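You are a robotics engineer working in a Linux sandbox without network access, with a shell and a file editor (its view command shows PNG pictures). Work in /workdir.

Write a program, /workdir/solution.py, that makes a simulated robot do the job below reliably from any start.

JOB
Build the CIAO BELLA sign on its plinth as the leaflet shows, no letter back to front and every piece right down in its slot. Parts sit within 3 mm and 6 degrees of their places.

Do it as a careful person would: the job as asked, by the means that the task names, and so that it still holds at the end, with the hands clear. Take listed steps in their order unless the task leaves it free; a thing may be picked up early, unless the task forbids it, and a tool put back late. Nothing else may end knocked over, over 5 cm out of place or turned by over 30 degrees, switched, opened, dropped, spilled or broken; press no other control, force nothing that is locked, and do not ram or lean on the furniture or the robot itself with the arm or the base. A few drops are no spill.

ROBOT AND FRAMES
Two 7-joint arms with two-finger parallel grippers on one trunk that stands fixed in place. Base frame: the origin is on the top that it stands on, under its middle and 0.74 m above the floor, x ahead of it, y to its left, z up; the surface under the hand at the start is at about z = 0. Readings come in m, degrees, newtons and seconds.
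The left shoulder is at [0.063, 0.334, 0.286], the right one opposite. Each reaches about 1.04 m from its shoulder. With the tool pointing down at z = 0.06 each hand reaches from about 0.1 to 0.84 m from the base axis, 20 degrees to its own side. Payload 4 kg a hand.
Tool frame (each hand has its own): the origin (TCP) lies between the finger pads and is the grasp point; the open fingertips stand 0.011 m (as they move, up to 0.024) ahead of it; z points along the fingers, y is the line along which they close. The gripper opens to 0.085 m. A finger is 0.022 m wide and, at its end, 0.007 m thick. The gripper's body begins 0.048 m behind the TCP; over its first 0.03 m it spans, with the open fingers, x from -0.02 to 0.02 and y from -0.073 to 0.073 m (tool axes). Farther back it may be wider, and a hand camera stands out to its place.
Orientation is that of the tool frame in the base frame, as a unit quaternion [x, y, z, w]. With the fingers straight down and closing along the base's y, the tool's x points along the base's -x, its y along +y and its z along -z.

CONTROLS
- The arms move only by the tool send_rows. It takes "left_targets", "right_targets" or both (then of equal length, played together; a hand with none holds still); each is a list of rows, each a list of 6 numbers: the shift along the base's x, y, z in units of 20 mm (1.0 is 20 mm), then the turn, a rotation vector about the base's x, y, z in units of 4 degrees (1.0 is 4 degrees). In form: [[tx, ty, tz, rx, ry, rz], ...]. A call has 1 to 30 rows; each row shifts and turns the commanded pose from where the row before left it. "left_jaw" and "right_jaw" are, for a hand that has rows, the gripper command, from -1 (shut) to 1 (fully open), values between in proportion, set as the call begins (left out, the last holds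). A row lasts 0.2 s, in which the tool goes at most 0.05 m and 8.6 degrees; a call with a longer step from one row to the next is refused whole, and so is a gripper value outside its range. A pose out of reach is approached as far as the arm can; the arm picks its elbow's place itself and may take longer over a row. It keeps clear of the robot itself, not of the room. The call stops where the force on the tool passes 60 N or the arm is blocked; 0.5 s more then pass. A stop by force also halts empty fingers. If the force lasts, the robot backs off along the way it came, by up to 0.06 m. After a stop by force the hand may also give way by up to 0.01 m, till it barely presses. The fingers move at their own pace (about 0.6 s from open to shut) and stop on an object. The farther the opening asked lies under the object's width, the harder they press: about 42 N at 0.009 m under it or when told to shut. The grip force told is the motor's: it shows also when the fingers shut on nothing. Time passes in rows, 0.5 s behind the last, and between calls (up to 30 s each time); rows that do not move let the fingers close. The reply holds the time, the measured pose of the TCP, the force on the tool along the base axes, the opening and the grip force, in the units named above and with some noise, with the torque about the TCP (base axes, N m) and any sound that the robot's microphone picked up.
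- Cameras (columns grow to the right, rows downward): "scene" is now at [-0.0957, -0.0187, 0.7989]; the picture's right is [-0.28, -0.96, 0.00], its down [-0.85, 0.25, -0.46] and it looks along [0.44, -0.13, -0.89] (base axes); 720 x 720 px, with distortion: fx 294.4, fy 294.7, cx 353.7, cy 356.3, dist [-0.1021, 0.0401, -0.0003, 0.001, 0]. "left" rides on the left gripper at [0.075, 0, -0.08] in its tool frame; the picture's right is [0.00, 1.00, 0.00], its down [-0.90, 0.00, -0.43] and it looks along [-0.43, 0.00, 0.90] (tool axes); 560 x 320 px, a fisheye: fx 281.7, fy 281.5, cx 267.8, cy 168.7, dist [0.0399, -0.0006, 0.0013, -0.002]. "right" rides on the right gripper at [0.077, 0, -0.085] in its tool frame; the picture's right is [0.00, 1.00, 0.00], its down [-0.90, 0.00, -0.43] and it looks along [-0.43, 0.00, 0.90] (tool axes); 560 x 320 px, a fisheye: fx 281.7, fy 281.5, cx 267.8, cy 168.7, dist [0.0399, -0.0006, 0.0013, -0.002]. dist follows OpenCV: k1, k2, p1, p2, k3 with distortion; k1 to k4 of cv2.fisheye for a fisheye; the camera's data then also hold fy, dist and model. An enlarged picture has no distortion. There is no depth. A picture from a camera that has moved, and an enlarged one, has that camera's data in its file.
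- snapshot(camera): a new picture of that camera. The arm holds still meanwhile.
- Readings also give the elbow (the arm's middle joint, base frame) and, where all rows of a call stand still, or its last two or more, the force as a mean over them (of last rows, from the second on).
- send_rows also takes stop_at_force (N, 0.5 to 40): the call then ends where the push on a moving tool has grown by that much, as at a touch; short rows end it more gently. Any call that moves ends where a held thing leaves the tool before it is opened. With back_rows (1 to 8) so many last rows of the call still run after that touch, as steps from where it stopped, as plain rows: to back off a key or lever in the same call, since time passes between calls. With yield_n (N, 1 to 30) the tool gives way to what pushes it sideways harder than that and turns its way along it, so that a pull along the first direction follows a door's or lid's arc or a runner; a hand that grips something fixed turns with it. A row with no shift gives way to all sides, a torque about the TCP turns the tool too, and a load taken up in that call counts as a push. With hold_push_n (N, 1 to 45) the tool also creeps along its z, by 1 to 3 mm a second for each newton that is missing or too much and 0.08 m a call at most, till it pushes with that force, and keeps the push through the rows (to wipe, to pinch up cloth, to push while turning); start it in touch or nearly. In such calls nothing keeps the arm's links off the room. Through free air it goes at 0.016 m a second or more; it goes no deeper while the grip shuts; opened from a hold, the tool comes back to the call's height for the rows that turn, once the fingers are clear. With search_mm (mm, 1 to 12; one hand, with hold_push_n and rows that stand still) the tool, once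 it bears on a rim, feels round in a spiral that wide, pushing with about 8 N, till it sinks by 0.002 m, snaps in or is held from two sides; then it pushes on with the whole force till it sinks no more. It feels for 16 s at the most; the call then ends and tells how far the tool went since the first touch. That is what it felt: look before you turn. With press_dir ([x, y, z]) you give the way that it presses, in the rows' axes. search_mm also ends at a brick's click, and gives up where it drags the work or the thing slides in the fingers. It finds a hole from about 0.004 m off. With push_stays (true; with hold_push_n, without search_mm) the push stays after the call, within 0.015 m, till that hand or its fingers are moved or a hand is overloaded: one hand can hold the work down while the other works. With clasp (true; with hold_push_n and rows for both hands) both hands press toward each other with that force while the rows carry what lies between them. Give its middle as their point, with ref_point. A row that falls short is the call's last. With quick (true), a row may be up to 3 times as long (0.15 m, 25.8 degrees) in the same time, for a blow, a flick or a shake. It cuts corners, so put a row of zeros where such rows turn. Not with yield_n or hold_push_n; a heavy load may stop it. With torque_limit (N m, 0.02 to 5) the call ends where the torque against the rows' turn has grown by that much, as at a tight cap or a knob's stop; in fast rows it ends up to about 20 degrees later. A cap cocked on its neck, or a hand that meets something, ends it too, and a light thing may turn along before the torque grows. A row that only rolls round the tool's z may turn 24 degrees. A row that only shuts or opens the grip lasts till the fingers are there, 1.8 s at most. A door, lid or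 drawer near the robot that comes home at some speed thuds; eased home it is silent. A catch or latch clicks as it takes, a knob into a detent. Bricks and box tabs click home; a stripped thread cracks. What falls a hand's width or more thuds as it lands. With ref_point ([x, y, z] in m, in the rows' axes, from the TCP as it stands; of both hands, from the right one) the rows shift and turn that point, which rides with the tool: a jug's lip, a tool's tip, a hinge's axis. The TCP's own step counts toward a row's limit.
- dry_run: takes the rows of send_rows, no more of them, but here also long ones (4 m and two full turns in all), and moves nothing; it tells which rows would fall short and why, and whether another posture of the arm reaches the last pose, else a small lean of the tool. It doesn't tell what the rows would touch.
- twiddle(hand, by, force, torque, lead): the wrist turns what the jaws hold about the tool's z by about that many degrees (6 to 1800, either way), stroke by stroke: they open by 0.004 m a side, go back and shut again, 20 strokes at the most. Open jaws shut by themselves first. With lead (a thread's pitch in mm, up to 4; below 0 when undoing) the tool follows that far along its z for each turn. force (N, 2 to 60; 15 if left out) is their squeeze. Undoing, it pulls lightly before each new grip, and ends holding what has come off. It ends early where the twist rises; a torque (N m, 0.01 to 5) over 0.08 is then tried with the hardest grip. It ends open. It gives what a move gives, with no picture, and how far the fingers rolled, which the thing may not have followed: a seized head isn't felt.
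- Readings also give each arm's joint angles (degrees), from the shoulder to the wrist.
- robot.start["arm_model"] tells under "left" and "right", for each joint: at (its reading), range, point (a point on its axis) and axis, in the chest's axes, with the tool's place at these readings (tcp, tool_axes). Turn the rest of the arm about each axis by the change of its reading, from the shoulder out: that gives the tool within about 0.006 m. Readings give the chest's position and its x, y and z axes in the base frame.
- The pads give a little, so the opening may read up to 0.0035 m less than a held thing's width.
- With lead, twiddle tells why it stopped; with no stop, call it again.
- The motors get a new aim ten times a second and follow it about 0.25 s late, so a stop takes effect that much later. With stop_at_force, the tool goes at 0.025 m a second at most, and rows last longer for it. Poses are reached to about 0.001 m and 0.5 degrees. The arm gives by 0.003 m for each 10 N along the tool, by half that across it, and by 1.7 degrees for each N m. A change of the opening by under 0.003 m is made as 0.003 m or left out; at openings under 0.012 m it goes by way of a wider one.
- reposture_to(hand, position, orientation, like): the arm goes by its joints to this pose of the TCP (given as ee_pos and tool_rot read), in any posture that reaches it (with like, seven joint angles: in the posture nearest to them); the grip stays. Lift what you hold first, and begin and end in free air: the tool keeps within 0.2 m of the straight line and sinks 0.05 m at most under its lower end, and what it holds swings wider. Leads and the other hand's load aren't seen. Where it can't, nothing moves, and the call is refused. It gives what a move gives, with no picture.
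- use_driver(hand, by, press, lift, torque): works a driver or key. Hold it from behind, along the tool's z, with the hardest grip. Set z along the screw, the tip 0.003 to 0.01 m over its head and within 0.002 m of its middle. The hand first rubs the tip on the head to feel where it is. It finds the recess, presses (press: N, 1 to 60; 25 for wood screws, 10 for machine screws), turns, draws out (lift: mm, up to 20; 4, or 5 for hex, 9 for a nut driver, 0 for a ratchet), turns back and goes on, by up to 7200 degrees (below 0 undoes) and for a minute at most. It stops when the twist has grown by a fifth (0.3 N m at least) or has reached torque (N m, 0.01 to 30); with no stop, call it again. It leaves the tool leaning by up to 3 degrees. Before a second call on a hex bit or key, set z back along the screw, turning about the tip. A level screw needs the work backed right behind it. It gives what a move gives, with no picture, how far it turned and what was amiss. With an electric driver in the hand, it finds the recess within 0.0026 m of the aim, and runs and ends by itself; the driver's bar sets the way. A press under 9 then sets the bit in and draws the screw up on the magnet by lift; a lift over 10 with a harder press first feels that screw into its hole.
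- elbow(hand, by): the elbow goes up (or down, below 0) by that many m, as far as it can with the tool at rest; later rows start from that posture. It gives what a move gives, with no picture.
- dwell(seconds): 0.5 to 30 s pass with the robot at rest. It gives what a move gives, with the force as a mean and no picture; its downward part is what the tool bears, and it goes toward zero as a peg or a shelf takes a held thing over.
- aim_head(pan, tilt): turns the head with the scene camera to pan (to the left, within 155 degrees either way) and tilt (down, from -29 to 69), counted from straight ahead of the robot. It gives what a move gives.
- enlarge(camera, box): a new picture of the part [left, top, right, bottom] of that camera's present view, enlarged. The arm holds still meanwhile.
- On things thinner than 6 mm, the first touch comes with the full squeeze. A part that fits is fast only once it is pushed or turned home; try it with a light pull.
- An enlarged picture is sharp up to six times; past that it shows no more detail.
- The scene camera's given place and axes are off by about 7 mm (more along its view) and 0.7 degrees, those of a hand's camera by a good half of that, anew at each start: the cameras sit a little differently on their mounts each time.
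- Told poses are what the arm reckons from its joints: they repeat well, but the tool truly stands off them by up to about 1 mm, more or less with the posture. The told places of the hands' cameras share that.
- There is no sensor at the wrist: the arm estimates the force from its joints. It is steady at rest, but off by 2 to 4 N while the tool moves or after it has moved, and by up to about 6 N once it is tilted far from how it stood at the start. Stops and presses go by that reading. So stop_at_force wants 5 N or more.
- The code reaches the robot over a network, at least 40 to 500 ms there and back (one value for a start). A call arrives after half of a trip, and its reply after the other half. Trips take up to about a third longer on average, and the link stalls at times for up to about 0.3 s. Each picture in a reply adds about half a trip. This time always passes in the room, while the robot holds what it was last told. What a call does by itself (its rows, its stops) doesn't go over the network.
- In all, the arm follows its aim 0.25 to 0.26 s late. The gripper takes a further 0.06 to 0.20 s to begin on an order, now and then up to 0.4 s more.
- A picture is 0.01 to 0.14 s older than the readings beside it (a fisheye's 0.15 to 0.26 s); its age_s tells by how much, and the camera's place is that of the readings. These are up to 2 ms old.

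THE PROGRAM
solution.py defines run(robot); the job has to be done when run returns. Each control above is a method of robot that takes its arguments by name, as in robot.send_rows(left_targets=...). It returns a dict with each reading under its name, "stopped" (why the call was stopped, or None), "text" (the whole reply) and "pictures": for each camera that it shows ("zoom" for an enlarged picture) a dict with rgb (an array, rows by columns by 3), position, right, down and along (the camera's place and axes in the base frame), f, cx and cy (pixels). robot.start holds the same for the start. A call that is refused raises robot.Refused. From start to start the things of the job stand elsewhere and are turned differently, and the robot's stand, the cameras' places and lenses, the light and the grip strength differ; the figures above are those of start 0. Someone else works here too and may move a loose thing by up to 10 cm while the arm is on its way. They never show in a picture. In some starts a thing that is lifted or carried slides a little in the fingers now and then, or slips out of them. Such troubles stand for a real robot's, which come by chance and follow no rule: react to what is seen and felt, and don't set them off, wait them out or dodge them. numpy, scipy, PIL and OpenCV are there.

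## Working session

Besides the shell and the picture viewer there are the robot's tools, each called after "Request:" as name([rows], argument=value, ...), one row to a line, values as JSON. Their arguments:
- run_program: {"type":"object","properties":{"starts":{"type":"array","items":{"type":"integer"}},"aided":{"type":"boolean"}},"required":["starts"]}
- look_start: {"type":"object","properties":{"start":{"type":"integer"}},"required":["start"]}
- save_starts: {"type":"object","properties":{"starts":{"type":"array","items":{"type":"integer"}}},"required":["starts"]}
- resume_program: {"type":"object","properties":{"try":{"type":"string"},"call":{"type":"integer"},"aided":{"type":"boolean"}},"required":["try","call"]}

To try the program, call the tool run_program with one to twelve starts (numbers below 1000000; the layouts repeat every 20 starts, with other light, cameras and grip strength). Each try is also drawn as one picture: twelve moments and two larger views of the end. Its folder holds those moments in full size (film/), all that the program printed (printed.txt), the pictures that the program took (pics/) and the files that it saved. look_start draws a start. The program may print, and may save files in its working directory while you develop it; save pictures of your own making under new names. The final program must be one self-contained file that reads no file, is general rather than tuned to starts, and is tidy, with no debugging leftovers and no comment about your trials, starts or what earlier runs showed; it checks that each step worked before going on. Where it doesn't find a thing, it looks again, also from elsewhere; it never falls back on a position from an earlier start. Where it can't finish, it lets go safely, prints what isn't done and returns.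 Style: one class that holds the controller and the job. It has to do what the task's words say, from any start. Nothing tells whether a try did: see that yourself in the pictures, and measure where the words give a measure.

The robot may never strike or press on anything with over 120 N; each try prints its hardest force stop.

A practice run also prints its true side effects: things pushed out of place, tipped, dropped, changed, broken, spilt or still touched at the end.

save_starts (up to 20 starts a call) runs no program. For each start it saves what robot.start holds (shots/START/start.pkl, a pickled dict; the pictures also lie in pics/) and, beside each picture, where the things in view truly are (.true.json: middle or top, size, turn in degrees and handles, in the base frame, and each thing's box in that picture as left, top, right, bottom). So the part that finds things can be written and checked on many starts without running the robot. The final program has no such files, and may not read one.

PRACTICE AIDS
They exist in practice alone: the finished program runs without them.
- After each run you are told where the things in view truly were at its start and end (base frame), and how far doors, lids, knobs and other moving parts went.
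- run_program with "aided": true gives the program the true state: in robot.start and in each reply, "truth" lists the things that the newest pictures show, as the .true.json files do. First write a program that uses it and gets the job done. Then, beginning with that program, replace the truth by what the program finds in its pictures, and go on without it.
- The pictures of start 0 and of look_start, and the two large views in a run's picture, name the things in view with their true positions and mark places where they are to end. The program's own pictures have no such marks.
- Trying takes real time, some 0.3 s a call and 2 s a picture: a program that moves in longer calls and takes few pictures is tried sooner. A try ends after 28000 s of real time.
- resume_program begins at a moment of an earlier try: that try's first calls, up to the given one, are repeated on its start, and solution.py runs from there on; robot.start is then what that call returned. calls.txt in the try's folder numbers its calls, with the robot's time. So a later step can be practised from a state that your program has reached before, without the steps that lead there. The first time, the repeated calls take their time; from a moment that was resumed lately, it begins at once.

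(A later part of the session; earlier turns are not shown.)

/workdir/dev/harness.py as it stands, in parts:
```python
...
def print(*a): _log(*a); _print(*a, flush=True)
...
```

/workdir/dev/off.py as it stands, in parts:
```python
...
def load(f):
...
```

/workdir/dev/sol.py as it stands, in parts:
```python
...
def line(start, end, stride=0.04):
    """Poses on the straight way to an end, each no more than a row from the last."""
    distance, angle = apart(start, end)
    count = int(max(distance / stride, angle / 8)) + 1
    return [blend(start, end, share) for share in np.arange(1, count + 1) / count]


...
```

View /workdir/pics/ends.png

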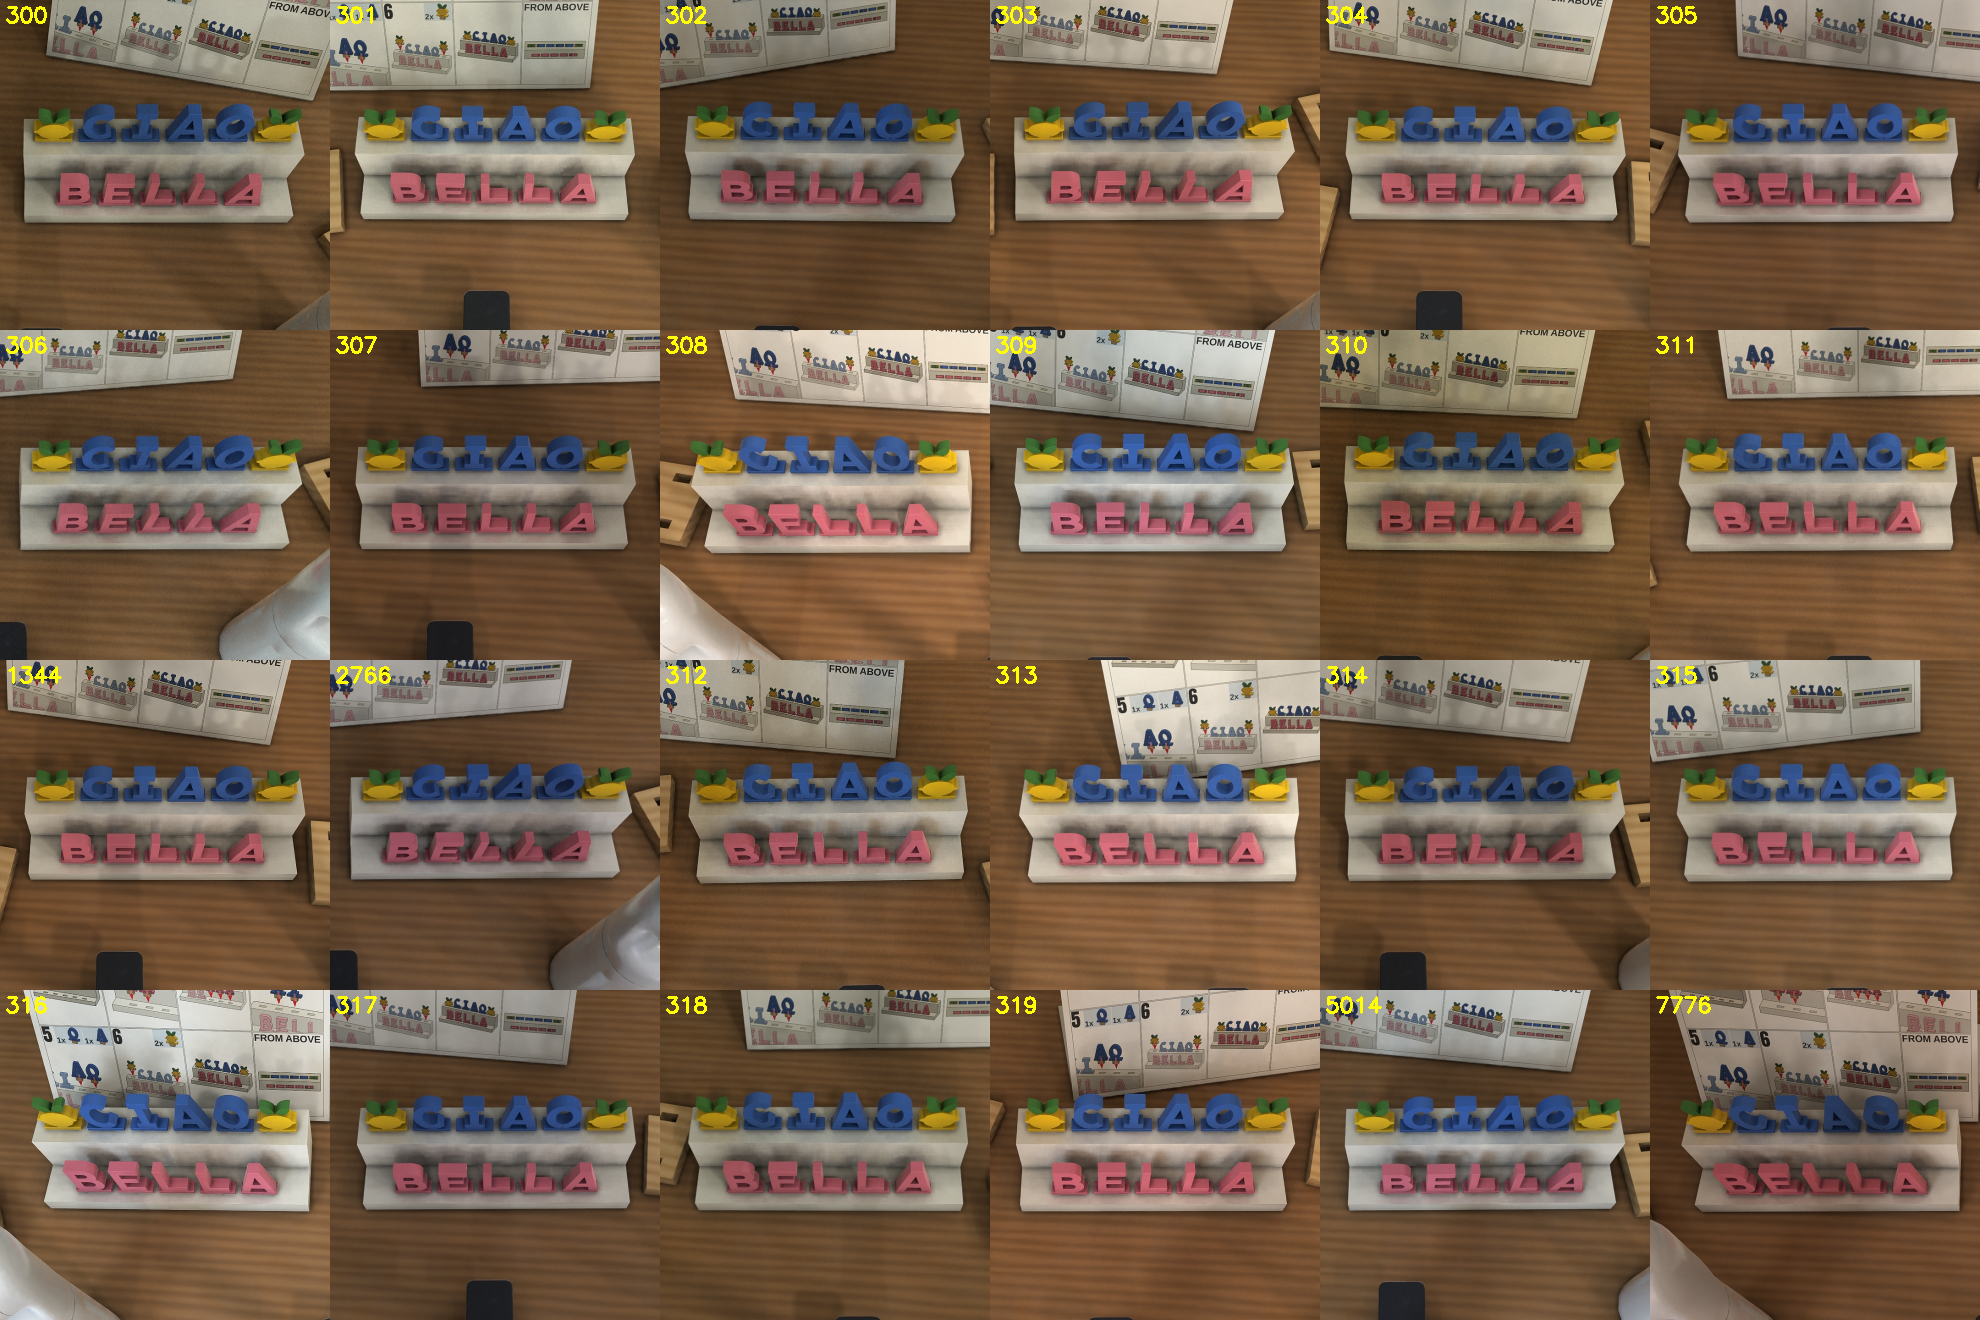

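Request:
run_program(starts=[90000,123461,250002,333343,404045,512347,600008,707069,808090,919191,765432,999993])

```text
start 90000: the program ran to its end; ended at 728 s after 393 calls; force stops 0; side effects: none; picture: runs/030_start90000/film.png
truly, at the start (base frame, m): pink b letter middle [0.184, -0.52, 0.046], turned -64.0 degrees; pink e letter middle [0.317, 0.147, 0.046], turned 65.0 degrees; pink l letter middle [0.221, -0.426, 0.046], turned -64.0 degrees; pink l letter middle [0.413, 0.177, 0.046], turned 65.0 degrees; pink a letter middle [0.281, -0.548, 0.046], turned -64.0 degrees; wooden lemon middle [0.387, -0.432, 0.036], turned -114.0 degrees; blue c letter middle [0.385, 0.115, 0.046], turned 65.0 degrees; blue i letter middle [0.154, -0.459, 0.046], turned -64.0 degrees; blue a letter middle [0.374, 0.27, 0.046], turned -115.0 degrees; blue o letter middle [0.345, 0.209, 0.046], turned -115.0 degrees; wooden lemon middle [0.202, 0.208, 0.036], turned -50.0 degrees; slotted letter holder middle [0.218, -0.504, 0.011], turned -64.0 degrees; leaflet middle [0.593, -0.232, 0.133], turned -102.0 degrees; stepped sign plinth middle [0.308, -0.16, 0.046], turned -90.0 degrees; slotted letter holder middle [0.379, 0.193, 0.011], turned -115.0 degrees
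truly, at the end (base frame, m): pink b letter middle [0.275, -0.044, 0.05], turned -90.0 degrees; pink e letter middle [0.275, -0.102, 0.05], turned -90.0 degrees; pink l letter middle [0.275, -0.218, 0.05], turned -90.0 degrees; pink l letter middle [0.275, -0.16, 0.05], turned -90.0 degrees; pink a letter middle [0.275, -0.276, 0.05], turned -90.0 degrees; wooden lemon middle [0.337, -0.305, 0.112], turned 90.0 degrees; blue c letter middle [0.337, -0.073, 0.116], turned -90.0 degrees; blue i letter middle [0.337, -0.131, 0.116], turned -90.0 degrees; blue a letter middle [0.337, -0.189, 0.116], turned -90.0 degrees; blue o letter middle [0.337, -0.247, 0.116], turned -90.0 degrees; wooden lemon middle [0.337, -0.015, 0.112], turned 90.0 degrees; slotted letter holder middle [0.217, -0.504, 0.011], turned -64.0 degrees
The sign is built.

start 123461: the program ran to its end; ended at 746 s after 435 calls; force stops 0; side effects: none; picture: runs/030_start123461/film.png
truly, at the start (base frame, m): pink b letter middle [0.189, -0.354, 0.046], turned -101.0 degrees; pink e letter middle [0.201, 0.24, 0.046], turned 98.0 degrees; pink l letter middle [0.276, -0.301, 0.046], turned -101.0 degrees; pink l letter middle [0.266, 0.317, 0.046], turned 98.0 degrees; pink a letter middle [0.25, -0.434, 0.046], turned -101.0 degrees; wooden lemon middle [0.358, -0.447, 0.036], turned -147.0 degrees; blue c letter middle [0.275, 0.25, 0.046], turned 98.0 degrees; blue i letter middle [0.202, -0.287, 0.046], turned -101.0 degrees; blue a letter middle [0.183, 0.375, 0.046], turned -82.0 degrees; blue o letter middle [0.192, 0.307, 0.046], turned -82.0 degrees; wooden lemon middle [0.374, 0.28, 0.036], turned -108.0 degrees; leaflet middle [0.514, 0.052, 0.133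], turned -89.0 degrees; stepped sign plinth middle [0.258, -0.01, 0.046], turned -90.0 degrees; slotted letter holder middle [0.229, 0.312, 0.011], turned -82.0 degrees; slotted letter holder middle [0.226, -0.361, 0.011], turned -101.0 degrees
truly, at the end (base frame, m): pink b letter middle [0.225, 0.106, 0.05], turned -90.0 degrees; pink e letter middle [0.225, 0.048, 0.05], turned -90.0 degrees; pink l letter middle [0.225, -0.01, 0.05], turned -90.0 degrees; pink l letter middle [0.225, -0.068, 0.05], turned -90.0 degrees; pink a letter middle [0.225, -0.126, 0.05], turned -90.0 degrees; wooden lemon middle [0.287, -0.155, 0.112], turned 90.0 degrees; blue c letter middle [0.287, 0.077, 0.116], turned -90.0 degrees; blue i letter middle [0.287, 0.019, 0.116], turned -90.0 degrees; blue a letter middle [0.287, -0.039, 0.116], turned -90.0 degrees; blue o letter middle [0.287, -0.097, 0.116], turned -90.0 degrees; wooden lemon middle [0.287, 0.135, 0.112], turned 90.0 degrees; square green bottle middle [0.214, -0.885, 0.05], turned -70.0 degrees; slotted letter holder middle [0.226, -0.361, 0.011], turned -101.0 degrees; square yellow bottle middle [0.319, -0.885, 0.05], turned -82.0 degrees
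Setback: the blue A slipped out of the fingers.
The sign is built.

start 250002: the program ran to its end; ended at 640 s after 343 calls; force stops 0; side effects: none; picture: runs/030_start250002/film.png
truly, at the start (base frame, m): pink b letter middle [0.347, -0.437, 0.046], turned -75.0 degrees; pink e letter middle [0.284, 0.256, 0.046], turned 70.0 degrees; pink l letter middle [0.403, -0.352, 0.046], turned -75.0 degrees; pink l letter middle [0.378, 0.294, 0.046], turned 70.0 degrees; pink a letter middle [0.437, -0.484, 0.046], turned -75.0 degrees; wooden lemon middle [0.186, -0.192, 0.036], turned 100.0 degrees; blue c letter middle [0.355, 0.23, 0.046], turned 70.0 degrees; blue i letter middle [0.33, -0.371, 0.046], turned -75.0 degrees; blue a letter middle [0.331, 0.384, 0.046], turned -110.0 degrees; blue o letter middle [0.308, 0.32, 0.046], turned -110.0 degrees; wooden lemon middle [0.217, 0.329, 0.036], turned -26.0 degrees; leaflet middle [0.605, 0.04, 0.133], turned -78.0 degrees; slotted letter holder middle [0.383, -0.427, 0.011], turned -75.0 degrees; stepped sign plinth middle [0.308, -0.06, 0.046], turned -90.0 degrees; slotted letter holder middle [0.343, 0.307, 0.011], turned -110.0 degrees
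truly, at the end (base frame, m): pink b letter middle [0.275, 0.056, 0.05], turned -90.0 degrees; pink e letter middle [0.275, -0.002, 0.05], turned -90.0 degrees; pink l letter middle [0.274, -0.06, 0.05], turned -90.0 degrees; pink l letter middle [0.275, -0.118, 0.05], turned -90.0 degrees; pink a letter middle [0.275, -0.176, 0.05], turned -91.0 degrees; wooden lemon middle [0.337, 0.085, 0.112], turned -90.0 degrees; blue c letter middle [0.337, 0.027, 0.116], turned -90.0 degrees; blue i letter middle [0.337, -0.031, 0.116], turned -90.0 degrees; blue a letter middle [0.336, -0.089, 0.116], turned -90.0 degrees; blue o letter middle [0.337, -0.147, 0.116], turned -90.0 degrees; wooden lemon middle [0.337, -0.205, 0.112], turned 90.0 degrees; slotted letter holder middle [0.383, -0.427, 0.011], turned -75.0 degrees
The sign is built.

start 333343: the program ran to its end; ended at 645 s after 342 calls; force stops 0; side effects: none; picture: runs/030_start333343/film.png
truly, at the start (base frame, m): pink b letter middle [0.373, -0.526, 0.046], turned -77.0 degrees; pink e letter middle [0.252, 0.092, 0.046], turned 91.0 degrees; pink l letter middle [0.431, -0.443, 0.046], turned -77.0 degrees; pink l letter middle [0.326, 0.161, 0.046], turned 91.0 degrees; pink a letter middle [0.462, -0.576, 0.046], turned -77.0 degrees; wooden lemon middle [0.414, -0.181, 0.036], turned -138.0 degrees; blue c letter middle [0.327, 0.093, 0.046], turned 91.0 degrees; blue i letter middle [0.358, -0.46, 0.046], turned -77.0 degrees; blue a letter middle [0.25, 0.228, 0.046], turned -89.0 degrees; blue o letter middle [0.251, 0.16, 0.046], turned -89.0 degrees; wooden lemon middle [0.159, 0.264, 0.036], turned 106.0 degrees; slotted letter holder middle [0.41, -0.518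, 0.011], turned -77.0 degrees; leaflet middle [0.617, -0.092, 0.133], turned -95.0 degrees; stepped sign plinth middle [0.308, -0.16, 0.046], turned -90.0 degrees
truly, at the end (base frame, m): pink b letter middle [0.275, -0.044, 0.05], turned -90.0 degrees; pink e letter middle [0.275, -0.102, 0.05], turned -90.0 degrees; pink l letter middle [0.275, -0.218, 0.05], turned -90.0 degrees; pink l letter middle [0.275, -0.16, 0.05], turned -90.0 degrees; pink a letter middle [0.275, -0.276, 0.05], turned -90.0 degrees; wooden lemon middle [0.337, -0.015, 0.112], turned 90.0 degrees; blue c letter middle [0.337, -0.073, 0.116], turned -90.0 degrees; blue i letter middle [0.337, -0.131, 0.116], turned -90.0 degrees; blue a letter middle [0.337, -0.189, 0.116], turned -90.0 degrees; blue o letter middle [0.337, -0.247, 0.116], turned -90.0 degrees; wooden lemon middle [0.337, -0.305, 0.112], turned 90.0 degrees; slotted letter holder middle [0.41, -0.518, 0.011], turned -77.0 degrees
The sign is built.

start 404045: the program ran to its end; ended at 670 s after 347 calls; force stops 0; side effects: none; picture: runs/030_start404045/film.png
truly, at the start (base frame, m): pink b letter middle [0.3, -0.294, 0.046], turned -103.0 degrees; pink e letter middle [0.297, 0.306, 0.046], turned 73.0 degrees; pink l letter middle [0.389, -0.246, 0.046], turned -103.0 degrees; pink l letter middle [0.389, 0.349, 0.046], turned 73.0 degrees; pink a letter middle [0.357, -0.378, 0.046], turned -103.0 degrees; wooden lemon middle [0.114, -0.178, 0.036], turned -140.0 degrees; blue c letter middle [0.369, 0.284, 0.046], turned 73.0 degrees; blue i letter middle [0.316, -0.228, 0.046], turned -103.0 degrees; blue a letter middle [0.338, 0.436, 0.046], turned -107.0 degrees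; blue o letter middle [0.318, 0.371, 0.046], turned -107.0 degrees; wooden lemon middle [0.204, 0.336, 0.036], turned 141.0 degrees; leaflet middle [0.609, -0.045, 0.133], turned -98.0 degrees; slotted letter holder middle [0.337, -0.303, 0.011], turned -103.0 degrees; slotted letter holder middle [0.354, 0.36, 0.011], turned -107.0 degrees; stepped sign plinth middle [0.308, 0.04, 0.046], turned -90.0 degrees
truly, at the end (base frame, m): pink b letter middle [0.275, 0.156, 0.05], turned -90.0 degrees; pink e letter middle [0.275, 0.098, 0.05], turned -90.0 degrees; pink l letter middle [0.275, -0.018, 0.05], turned -90.0 degrees; pink l letter middle [0.275, 0.04, 0.05], turned -90.0 degrees; pink a letter middle [0.275, -0.076, 0.05], turned -90.0 degrees; wooden lemon middle [0.337, 0.185, 0.112], turned 90.0 degrees; blue c letter middle [0.337, 0.127, 0.116], turned -90.0 degrees; blue i letter middle [0.337, 0.069, 0.116], turned -90.0 degrees; blue a letter middle [0.337, 0.011, 0.116], turned -90.0 degrees; blue o letter middle [0.337, -0.047, 0.116], turned -90.0 degrees; wooden lemon middle [0.337, -0.105, 0.112], turned 90.0 degrees; square green bottle middle [0.264, -0.835, 0.05], turned -70.0 degrees; square yellow bottle middle [0.369, -0.835, 0.05], turned -82.0 degrees; square blue bottle middle [0.264, -0.925, 0.05], turned -102.0 degrees
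The sign is built.

start 512347: the program ran to its end; ended at 679 s after 372 calls; force stops 0; side effects: none; picture: runs/030_start512347/film.png
truly, at the start (base frame, m): pink b letter middle [0.225, -0.421, 0.046], turned -87.0 degrees; pink e letter middle [0.191, 0.248, 0.046], turned 89.0 degrees; pink l letter middle [0.297, -0.349, 0.046], turned -87.0 degrees; pink l letter middle [0.267, 0.315, 0.046], turned 89.0 degrees; pink a letter middle [0.304, -0.485, 0.046], turned -87.0 degrees; wooden lemon middle [0.41, -0.095, 0.036], turned -176.0 degrees; blue c letter middle [0.266, 0.247, 0.046], turned 89.0 degrees; blue i letter middle [0.222, -0.353, 0.046], turned -87.0 degrees; blue a letter middle [0.193, 0.384, 0.046], turned -91.0 degrees; blue o letter middle [0.192, 0.316, 0.046], turned -91.0 degrees; wooden lemon middle [0.393, 0.312, 0.036], turned 70.0 degrees; leaflet middle [0.58, -0.159, 0.133], turned -88.0 degrees; slotted letter holder middle [0.263, -0.419, 0.011], turned -87.0 degrees; stepped sign plinth middle [0.258, -0.06, 0.046], turned -90.0 degrees; slotted letter holder middle [0.23, 0.316, 0.011], turned -91.0 degrees
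truly, at the end (base frame, m): pink b letter middle [0.225, 0.056, 0.05], turned -90.0 degrees; pink e letter middle [0.225, -0.002, 0.05], turned -90.0 degrees; pink l letter middle [0.225, -0.118, 0.05], turned -90.0 degrees; pink l letter middle [0.225, -0.06, 0.05], turned -90.0 degrees; pink a letter middle [0.225, -0.176, 0.05], turned -90.0 degrees; wooden lemon middle [0.287, 0.085, 0.112], turned 90.0 degrees; blue c letter middle [0.287, 0.027, 0.116], turned -90.0 degrees; blue i letter middle [0.287, -0.031, 0.116], turned -90.0 degrees; blue a letter middle [0.287, -0.089, 0.116], turned -90.0 degrees; blue o letter middle [0.287, -0.147, 0.116], turned -90.0 degrees; wooden lemon middle [0.287, -0.205, 0.112], turned -90.0 degrees; slotted letter holder middle [0.263, -0.419, 0.011], turned -87.0 degrees; square green bottle middle [0.214, -0.935, 0.05], turned -70.0 degrees
The sign is built.

start 600008: the program ran to its end; ended at 707 s after 338 calls; force stops 0; side effects: none; picture: runs/030_start600008/film.png
truly, at the start (base frame, m): pink b letter middle [0.158, -0.113, 0.046], turned -66.0 degrees; pink e letter middle [0.29, 0.496, 0.046], turned 79.0 degrees; pink l letter middle [0.199, -0.02, 0.046], turned -66.0 degrees; pink l letter middle [0.376, 0.549, 0.046], turned 79.0 degrees; pink a letter middle [0.255, -0.145, 0.046], turned -66.0 degrees; wooden lemon middle [0.359, 0.014, 0.036], turned -132.0 degrees; blue c letter middle [0.363, 0.482, 0.046], turned 79.0 degrees; blue i letter middle [0.131, -0.051, 0.046], turned -66.0 degrees; blue a letter middle [0.315, 0.629, 0.046], turned -101.0 degrees; blue o letter middle [0.302, 0.562, 0.046], turned -101.0 degrees; wooden lemon middle [0.345, 0.774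, 0.036], turned 108.0 degrees; slotted letter holder middle [0.339, 0.555, 0.011], turned -101.0 degrees; stepped sign plinth middle [0.308, 0.24, 0.046], turned -90.0 degrees; slotted letter holder middle [0.193, -0.098, 0.011], turned -66.0 degrees; leaflet middle [0.602, 0.223, 0.133], turned -94.0 degrees
truly, at the end (base frame, m): pink b letter middle [0.275, 0.356, 0.05], turned -90.0 degrees; pink e letter middle [0.275, 0.298, 0.05], turned -90.0 degrees; pink l letter middle [0.275, 0.24, 0.05], turned -90.0 degrees; pink l letter middle [0.275, 0.182, 0.05], turned -90.0 degrees; pink a letter middle [0.275, 0.124, 0.05], turned -89.0 degrees; wooden lemon middle [0.337, 0.095, 0.112], turned -90.0 degrees; blue c letter middle [0.337, 0.327, 0.116], turned -90.0 degrees; blue i letter middle [0.337, 0.269, 0.116], turned -90.0 degrees; blue a letter middle [0.337, 0.211, 0.116], turned -90.0 degrees; blue o letter middle [0.337, 0.153, 0.116], turned -90.0 degrees; wooden lemon middle [0.337, 0.385, 0.112], turned -90.0 degrees; square green bottle middle [0.264, -0.635, 0.05], turned -70.0 degrees; square blue bottle middle [0.264, -0.725, 0.05], turned -102.0 degrees; square yellow bottle middle [0.369, -0.635, 0.05], turned -82.0 degrees; square pink bottle middle [0.369, -0.725, 0.05], turned -87.0 degrees; slotted letter holder middle [0.339, 0.555, 0.011], turned -101.0 degrees
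The sign is built.

start 707069: the program ran to its end; ended at 617 s after 341 calls; force stops 0; side effects: none; picture: runs/030_start707069/film.png
truly, at the start (base frame, m): pink b letter middle [0.315, -0.385, 0.046], turned -86.0 degrees; pink e letter middle [0.304, 0.219, 0.046], turned 88.0 degrees; pink l letter middle [0.385, -0.312, 0.046], turned -86.0 degrees; pink l letter middle [0.382, 0.284, 0.046], turned 88.0 degrees; pink a letter middle [0.394, -0.447, 0.046], turned -86.0 degrees; wooden lemon middle [0.517, -0.519, 0.036], turned -147.0 degrees; blue c letter middle [0.379, 0.216, 0.046], turned 88.0 degrees; blue i letter middle [0.31, -0.317, 0.046], turned -86.0 degrees; blue a letter middle [0.309, 0.355, 0.046], turned -92.0 degrees; blue o letter middle [0.307, 0.287, 0.046], turned -92.0 degrees; wooden lemon middle [0.114, 0.142, 0.036], turned -32.0 degrees; slotted letter holder middle [0.352, -0.382, 0.011], turned -86.0 degrees; stepped sign plinth middle [0.308, -0.06, 0.046], turned -90.0 degrees; leaflet middle [0.574, -0.027, 0.133], turned -97.0 degrees; slotted letter holder middle [0.344, 0.285, 0.011], turned -92.0 degrees
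truly, at the end (base frame, m): pink b letter middle [0.275, 0.056, 0.05], turned -90.0 degrees; pink e letter middle [0.275, -0.002, 0.05], turned -90.0 degrees; pink l letter middle [0.275, -0.06, 0.05], turned -90.0 degrees; pink l letter middle [0.275, -0.118, 0.05], turned -90.0 degrees; pink a letter middle [0.275, -0.176, 0.05], turned -90.0 degrees; wooden lemon middle [0.337, -0.205, 0.112], turned 90.0 degrees; blue c letter middle [0.337, 0.027, 0.116], turned -90.0 degrees; blue i letter middle [0.337, -0.031, 0.116], turned -90.0 degrees; blue a letter middle [0.337, -0.089, 0.116], turned -90.0 degrees; blue o letter middle [0.337, -0.147, 0.116], turned -90.0 degrees; wooden lemon middle [0.337, 0.085, 0.112], turned -90.0 degrees; slotted letter holder middle [0.353, -0.382, 0.011], turned -86.0 degrees
The sign is built.

start 808090: the program ran to its end; ended at 713 s after 357 calls; force stops 0; side effects: none; picture: runs/030_start808090/film.png
truly, at the start (base frame, m): pink b letter middle [0.373, -0.484, 0.046], turned -85.0 degrees; pink e letter middle [0.22, 0.215, 0.046], turned 61.0 degrees; pink l letter middle [0.442, -0.41, 0.046], turned -85.0 degrees; pink l letter middle [0.319, 0.238, 0.046], turned 61.0 degrees; pink a letter middle [0.453, -0.545, 0.046], turned -85.0 degrees; wooden lemon middle [0.237, -0.47, 0.036], turned -15.0 degrees; blue c letter middle [0.286, 0.179, 0.046], turned 61.0 degrees; blue i letter middle [0.367, -0.416, 0.046], turned -85.0 degrees; blue a letter middle [0.286, 0.334, 0.046], turned -119.0 degrees; blue o letter middle [0.253, 0.275, 0.046], turned -119.0 degrees; wooden lemon middle [0.412, 0.0, 0.036], turned 166.0 degrees; slotted letter holder middle [0.41, -0.481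, 0.011], turned -85.0 degrees; leaflet middle [0.583, -0.069, 0.133], turned -93.0 degrees; stepped sign plinth middle [0.308, -0.11, 0.046], turned -90.0 degrees
truly, at the end (base frame, m): pink b letter middle [0.275, 0.006, 0.05], turned -90.0 degrees; pink e letter middle [0.275, -0.052, 0.05], turned -90.0 degrees; pink l letter middle [0.275, -0.11, 0.05], turned -90.0 degrees; pink l letter middle [0.275, -0.168, 0.05], turned -90.0 degrees; pink a letter middle [0.275, -0.226, 0.05], turned -90.0 degrees; wooden lemon middle [0.337, -0.255, 0.112], turned 90.0 degrees; blue c letter middle [0.337, -0.023, 0.116], turned -90.0 degrees; blue i letter middle [0.337, -0.081, 0.116], turned -90.0 degrees; blue a letter middle [0.337, -0.139, 0.116], turned -90.0 degrees; blue o letter middle [0.337, -0.197, 0.116], turned -90.0 degrees; wooden lemon middle [0.337, 0.035, 0.112], turned -89.0 degrees; slotted letter holder middle [0.41, -0.481, 0.011], turned -85.0 degrees
The sign is built.

start 919191: the program ran to its end; ended at 697 s after 374 calls; force stops 0; side effects: none; picture: runs/030_start919191/film.png
truly, at the start (base frame, m): pink b letter middle [0.301, -0.293, 0.046], turned -88.0 degrees; pink e letter middle [0.209, 0.309, 0.046], turned 113.0 degrees; pink l letter middle [0.374, -0.223, 0.046], turned -88.0 degrees; pink l letter middle [0.252, 0.401, 0.046], turned 113.0 degrees; pink a letter middle [0.377, -0.359, 0.046], turned -88.0 degrees; wooden lemon middle [0.443, -0.074, 0.036], turned -26.0 degrees; blue c letter middle [0.278, 0.338, 0.046], turned 113.0 degrees; blue i letter middle [0.299, -0.225, 0.046], turned -88.0 degrees; blue a letter middle [0.156, 0.434, 0.046], turned -67.0 degrees;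 blue o letter middle [0.183, 0.372, 0.046], turned -67.0 degrees; wooden lemon middle [0.171, 0.101, 0.036], turned -168.0 degrees; leaflet middle [0.617, -0.015, 0.133], turned -89.0 degrees; slotted letter holder middle [0.338, -0.292, 0.011], turned -88.0 degrees; stepped sign plinth middle [0.308, 0.04, 0.046], turned -90.0 degrees; slotted letter holder middle [0.217, 0.386, 0.011], turned -67.0 degrees
truly, at the end (base frame, m): pink b letter middle [0.275, 0.156, 0.05], turned -90.0 degrees; pink e letter middle [0.275, 0.098, 0.05], turned -90.0 degrees; pink l letter middle [0.275, 0.04, 0.05], turned -90.0 degrees; pink l letter middle [0.275, -0.018, 0.05], turned -90.0 degrees; pink a letter middle [0.275, -0.076, 0.05], turned -89.0 degrees; wooden lemon middle [0.337, 0.185, 0.112], turned 89.0 degrees; blue c letter middle [0.337, 0.127, 0.116], turned -90.0 degrees; blue i letter middle [0.337, 0.069, 0.116], turned -90.0 degrees; blue a letter middle [0.337, 0.011, 0.116], turned -90.0 degrees; blue o letter middle [0.337, -0.047, 0.116], turned -90.0 degrees; wooden lemon middle [0.337, -0.105, 0.112], turned 90.0 degrees; square green bottle middle [0.264, -0.835, 0.05], turned -70.0 degrees; slotted letter holder middle [0.21, 0.383, 0.011], turned -69.0 degrees; square yellow bottle middle [0.369, -0.835, 0.05], turned -82.0 degrees; square blue bottle middle [0.264, -0.925, 0.05], turned -102.0 degrees
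The sign is built.

start 765432: the program ran to its end; ended at 802 s after 413 calls; force stops 0; side effects: none; picture: runs/030_start765432/film.png
truly, at the start (base frame, m): pink b letter middle [0.193, -0.295, 0.046], turned -78.0 degrees; pink e letter middle [0.323, 0.311, 0.046], turned 94.0 degrees; pink l letter middle [0.252, -0.213, 0.046], turned -78.0 degrees; pink l letter middle [0.394, 0.383, 0.046], turned 94.0 degrees; pink a letter middle [0.281, -0.346, 0.046], turned -78.0 degrees; wooden lemon middle [0.248, -0.449, 0.009], turned -162.0 degrees; blue c letter middle [0.398, 0.315, 0.046], turned 94.0 degrees; blue i letter middle [0.179, -0.229, 0.046], turned -78.0 degrees; blue a letter middle [0.315, 0.446, 0.046], turned -86.0 degrees; blue o letter middle [0.319, 0.379, 0.046], turned -86.0 degrees; wooden lemon middle [0.211, 0.391, 0.036], turned 98.0 degrees; stepped sign plinth middle [0.308, 0.04, 0.046], turned -90.0 degrees; leaflet middle [0.579, 0.136, 0.133], turned -97.0 degrees; slotted letter holder middle [0.357, 0.381, 0.011], turned -86.0 degrees; slotted letter holder middle [0.23, -0.287, 0.011], turned -78.0 degrees
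truly, at the end (base frame, m): pink b letter middle [0.275, 0.156, 0.05], turned -91.0 degrees; pink e letter middle [0.275, 0.098, 0.05], turned -90.0 degrees; pink l letter middle [0.275, -0.018, 0.05], turned -90.0 degrees; pink l letter middle [0.275, 0.04, 0.05], turned -90.0 degrees; pink a letter middle [0.275, -0.076, 0.05], turned -90.0 degrees; wooden lemon middle [0.337, 0.185, 0.112], turned 90.0 degrees; blue c letter middle [0.337, 0.127, 0.116], turned -90.0 degrees; blue i letter middle [0.337, 0.069, 0.116], turned -90.0 degrees; blue a letter middle [0.337, 0.011, 0.116], turned -90.0 degrees; blue o letter middle [0.337, -0.047, 0.116], turned -90.0 degrees; wooden lemon middle [0.337, -0.105, 0.112], turned -90.0 degrees; square green bottle middle [0.264, -0.835, 0.05], turned -70.0 degrees; square yellow bottle middle [0.369, -0.835, 0.05], turned -82.0 degrees; square blue bottle middle [0.264, -0.925, 0.05], turned -102.0 degrees; slotted letter holder middle [0.357, 0.381, 0.011], turned -86.0 degrees
The sign is built.

start 999993: the program ran to its end; ended at 678 s after 346 calls; force stops 0; side effects: none; picture: runs/030_start999993/film.png
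truly, at the start (base frame, m): pink b letter middle [0.227, -0.258, 0.046], turned -83.0 degrees; pink e letter middle [0.243, 0.397, 0.046], turned 86.0 degrees; pink l letter middle [0.293, -0.181, 0.046], turned -83.0 degrees; pink l letter middle [0.323, 0.459, 0.046], turned 86.0 degrees; pink a letter middle [0.311, -0.316, 0.046], turned -83.0 degrees; wooden lemon middle [0.161, -0.008, 0.036], turned -117.0 degrees; blue c letter middle [0.318, 0.392, 0.046], turned 86.0 degrees; blue i letter middle [0.218, -0.191, 0.046], turned -83.0 degrees; blue a letter middle [0.253, 0.533, 0.046], turned -94.0 degrees; blue o letter middle [0.248, 0.465, 0.046], turned -94.0 degrees; wooden lemon middle [0.416, 0.521, 0.036], turned 169.0 degrees; leaflet middle [0.536, -0.039, 0.133], turned -81.0 degrees; stepped sign plinth middle [0.308, 0.09, 0.046], turned -90.0 degrees; slotted letter holder middle [0.286, 0.462, 0.011], turned -94.0 degrees; slotted letter holder middle [0.264, -0.253, 0.011], turned -83.0 degrees
truly, at the end (base frame, m): pink b letter middle [0.275, 0.206, 0.05], turned -90.0 degrees; pink e letter middle [0.275, 0.148, 0.05], turned -90.0 degrees; pink l letter middle [0.275, 0.09, 0.05], turned -90.0 degrees; pink l letter middle [0.275, 0.032, 0.05], turned -90.0 degrees; pink a letter middle [0.275, -0.026, 0.05], turned -90.0 degrees; wooden lemon middle [0.337, -0.055, 0.112], turned 90.0 degrees; blue c letter middle [0.337, 0.177, 0.116], turned -90.0 degrees; blue i letter middle [0.337, 0.119, 0.116], turned -90.0 degrees; blue a letter middle [0.337, 0.061, 0.116], turned -90.0 degrees; blue o letter middle [0.337, 0.003, 0.116], turned -90.0 degrees; wooden lemon middle [0.337, 0.235, 0.112], turned -90.0 degrees; square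 green bottle middle [0.264, -0.785, 0.05], turned -70.0 degrees; slotted letter holder middle [0.286, 0.462, 0.011], turned -94.0 degrees; square yellow bottle middle [0.369, -0.785, 0.05], turned -82.0 degrees; square blue bottle middle [0.264, -0.875, 0.05], turned -102.0 degrees; square pink bottle middle [0.369, -0.875, 0.05], turned -87.0 degrees
The sign is built.
```

```bash
cd /workdir && python - <<'E'
import glob,cv2,numpy as np,os,json
d='runs/030_start919191'
fs=sorted(glob.glob(d+'/pics/*_zoom.png'),key=lambda p:int(os.path.basename(p).split('_')[0]))
print(len(fs))
print(open(fs[0][:-4]+'.json').read()[:600])
P=np.array([0.217,0.386,0.022])
for f in fs:
    j=json.load(open(f[:-4]+'.json'))
    pos=np.array(j['position']); R=np.array([j['right'],j['down'],j['along']])
    q=R@(P-pos)
    im=cv2.imread(f)
    if q[2]>0:
        u,v=j['f']*q[0]/q[2]+j['cx'],j['f']*q[1]/q[2]+j['cy']
        if 0<u<im.shape[1] and 0<v<im.shape[0]:
            print(os.path.basename(f),'scene' if im.shape[0]==720 else 'hand',np.round(pos,2),round(j['f']/q[2]),end=' | ')
E
```

```text
112
{"position": [-0.0958, 0.0001, 0.7964], "right": [0.0017, -1.0, 0.0], "down": [-0.9061, -0.0016, -0.423], "along": [0.423, 0.0007, -0.9061], "f": 374.2, "cx": 354.4, "cy": 355.6, "age_s": 0.031}
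002_zoom.png scene [-0.1  0.   0.8] 449 | 010_zoom.png scene [-0.1  0.   0.8] 449 | 012_zoom.png scene [-0.1  0.   0.8] 509 | 020_zoom.png hand [ 0.23 -0.14  0.3 ] 783 | 039_zoom.png hand [ 0.28 -0.16  0.3 ] 697 | 056_zoom.png scene [-0.1  0.   0.8] 511 | 062_zoom.png scene [-0.1  0.   0.8] 2683 | 063_zoom.png scene [-0.1  0.   0.8] 2730 | 066_zoom.png scene [-0.1  0.   0.8] 2726 | 067_zoom.png scene [-0.1  0.   0.8] 2669 | 071_zoom.png hand [0.12 0.63 0.44] 338 | 072_zoom.png hand [0.12 0.63 0.44] 1855 | 073_zoom.png scene [-0.1  0.   0.8] 511 | 091_zoom.png hand [0.27 0.08 0.26] 1445 | 106_zoom.png scene [-0.1  0.   0.8] 511 | 114_zoom.png hand [0.24 0.23 0.22] 3167 | 138_zoom.png scene [-0.1  0.   0.8] 511 | 168_zoom.png scene [-0.1  0.   0.8] 511 | 174_zoom.png hand [0.29 0.3  0.2 ] 3604 | 198_zoom.png scene [-0.1  0.   0.8] 511 | 226_zoom.png scene [-0.1  0.   0.8] 511 | 233_zoom.png hand [0.31 0.26 0.22] 3195 | 255_zoom.png scene [-0.1  0.   0.8] 511 | 269_zoom.png hand [ 0.34 -0.01  0.33] 1122 | 272_zoom.png hand [ 0.34 -0.01  0.28] 1276 | 283_zoom.png scene [-0.1  0.   0.8] 511 | 290_zoom.png hand [0.13 0.54 0.16] 2748 | 312_zoom.png scene [-0.1  0.   0.8] 511 | 318_zoom.png hand [0.13 0.48 0.13] 3501 | 335_zoom.png scene [-0.1  0.   0.8] 511 | 363_zoom.png scene [-0.1  0.   0.8] 511 | 390_zoom.png scene [-0.1  0.   0.8] 511 | 420_zoom.png scene [-0.1  0.   0.8] 511 | 
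```

```bash
cd /workdir && python - <<'E'
import glob,cv2,numpy as np,os,json
d='runs/030_start919191'
P=np.array([0.217,0.386,0.022])
ims=[]
for n in '073 106 138 168 198 226 255 283 312 335 363 420'.split():
    f=f'{d}/pics/{n}_zoom.png'
    j=json.load(open(f[:-4]+'.json'))
    pos=np.array(j['position']); R=np.array([j['right'],j['down'],j['along']])
    q=R@(P-pos); im=cv2.imread(f)
    u,v=j['f']*q[0]/q[2]+j['cx'],j['f']*q[1]/q[2]+j['cy']
    u,v=int(u),int(v)
    c=cv2.resize(im[v-70:v+70,u-80:u+80],None,fx=2,fy=2,interpolation=cv2.INTER_CUBIC)
    cv2.line(c,(160,0),(160,280),(0,255,0),1);cv2.line(c,(0,140),(320,140),(0,255,0),1)
    cv2.putText(c,n,(5,20),0,.7,(0,255,255),2)
    ims.append(c)
cv2.imwrite('pics/a.png',np.vstack([np.hstack(ims[i:i+4]) for i in range(0,12,4)]))
E
```

```text
(no output)
```

View /workdir/pics/a.png

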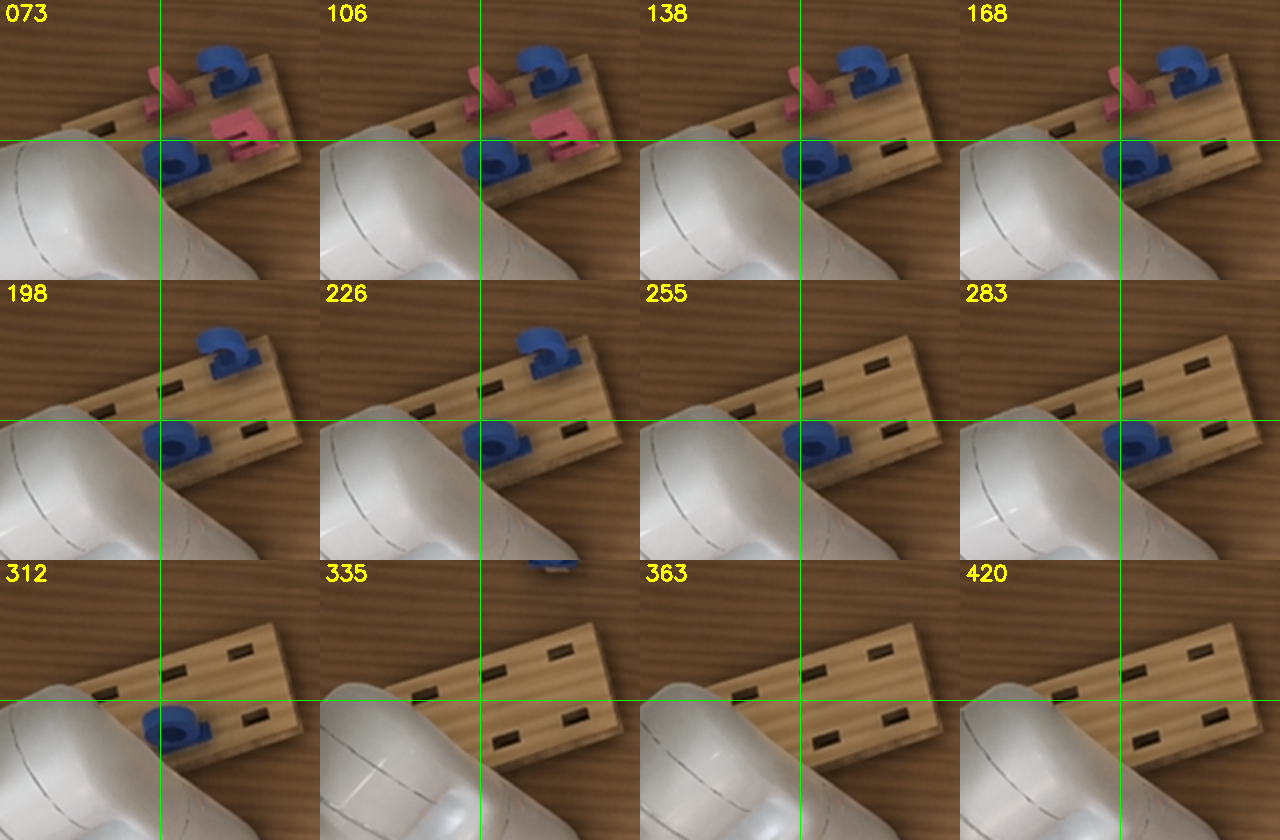

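```bash
cd /workdir && python - <<'E'
import glob,cv2,numpy as np,os,json
d='runs/030_start919191'
fs=[f for f in sorted(glob.glob(d+'/pics/*_zoom.png')) if 284<=int(os.path.basename(f)[:3])<=319]
ims=[]
for f in fs:
    im=cv2.resize(cv2.imread(f),(420,420),interpolation=cv2.INTER_AREA)
    j=json.load(open(f[:-4]+'.json'))
    print(f[-12:],np.round(j['position'],3),np.round(j['along'],2),np.round(j['right'],2))
    cv2.putText(im,os.path.basename(f)[:3],(5,20),0,.7,(0,255,255),2); ims.append(im)
while len(ims)%4: ims.append(ims[0]*0)
cv2.imwrite('pics/a.png',np.vstack([np.hstack(ims[i:i+4]) for i in range(0,len(ims),4)]))
E
sed -n 250,285p runs/030_start919191/calls.txt | awk '{printf "%s:%s:%s ", $1,$2,$4}'
```

```text
284_zoom.png [-0.096  0.     0.796] [ 0.42  0.   -0.91] [ 0. -1.  0.]
290_zoom.png [0.13  0.544 0.159] [ 0.19 -0.82 -0.53] [ 0.97  0.25 -0.05]
298_zoom.png [0.337 0.126 0.272] [-0.   -0.84 -0.54] [ 1.  0. -0.]
299_zoom.png [-0.096  0.     0.796] [ 0.42  0.   -0.91] [ 0. -1.  0.]
302_zoom.png [0.337 0.123 0.229] [-0.   -0.83 -0.56] [ 1.  0. -0.]
303_zoom.png [-0.096  0.     0.796] [ 0.42  0.   -0.91] [ 0. -1.  0.]
312_zoom.png [-0.096  0.     0.796] [ 0.42  0.   -0.91] [ 0. -1.  0.]
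313_zoom.png [-0.096  0.     0.796] [ 0.42  0.   -0.91] [ 0. -1.  0.]
318_zoom.png [0.133 0.483 0.127] [ 0.39 -0.9  -0.22] [0.92 0.4  0.  ]
250:479.0:send_rows 251:480.0:dry_run 252:484.5:send_rows 253:487.2:reposture_to 254:487.3:enlarge 255:487.7:enlarge 256:490.1:send_rows 257:490.3:enlarge 258:490.6:enlarge 259:493.1:send_rows 260:495.3:send_rows 261:496.6:send_rows 262:498.5:send_rows 263:499.9:send_rows 264:500.2:dry_run 265:504.4:send_rows 266:507.4:reposture_to 267:507.6:enlarge 268:508.0:enlarge 269:514.4:dry_run 270:517.0:send_rows 271:517.2:dry_run 272:517.4:enlarge 273:518.5:send_rows 274:521.6:send_rows 275:523.2:send_rows 276:525.3:send_rows 277:525.6:dry_run 278:528.2:send_rows 279:528.4:enlarge 280:528.7:enlarge 281:531.4:send_rows 282:533.9:send_rows 283:534.0:enlarge 284:534.3:enlarge 285:536.7:send_rows 
```

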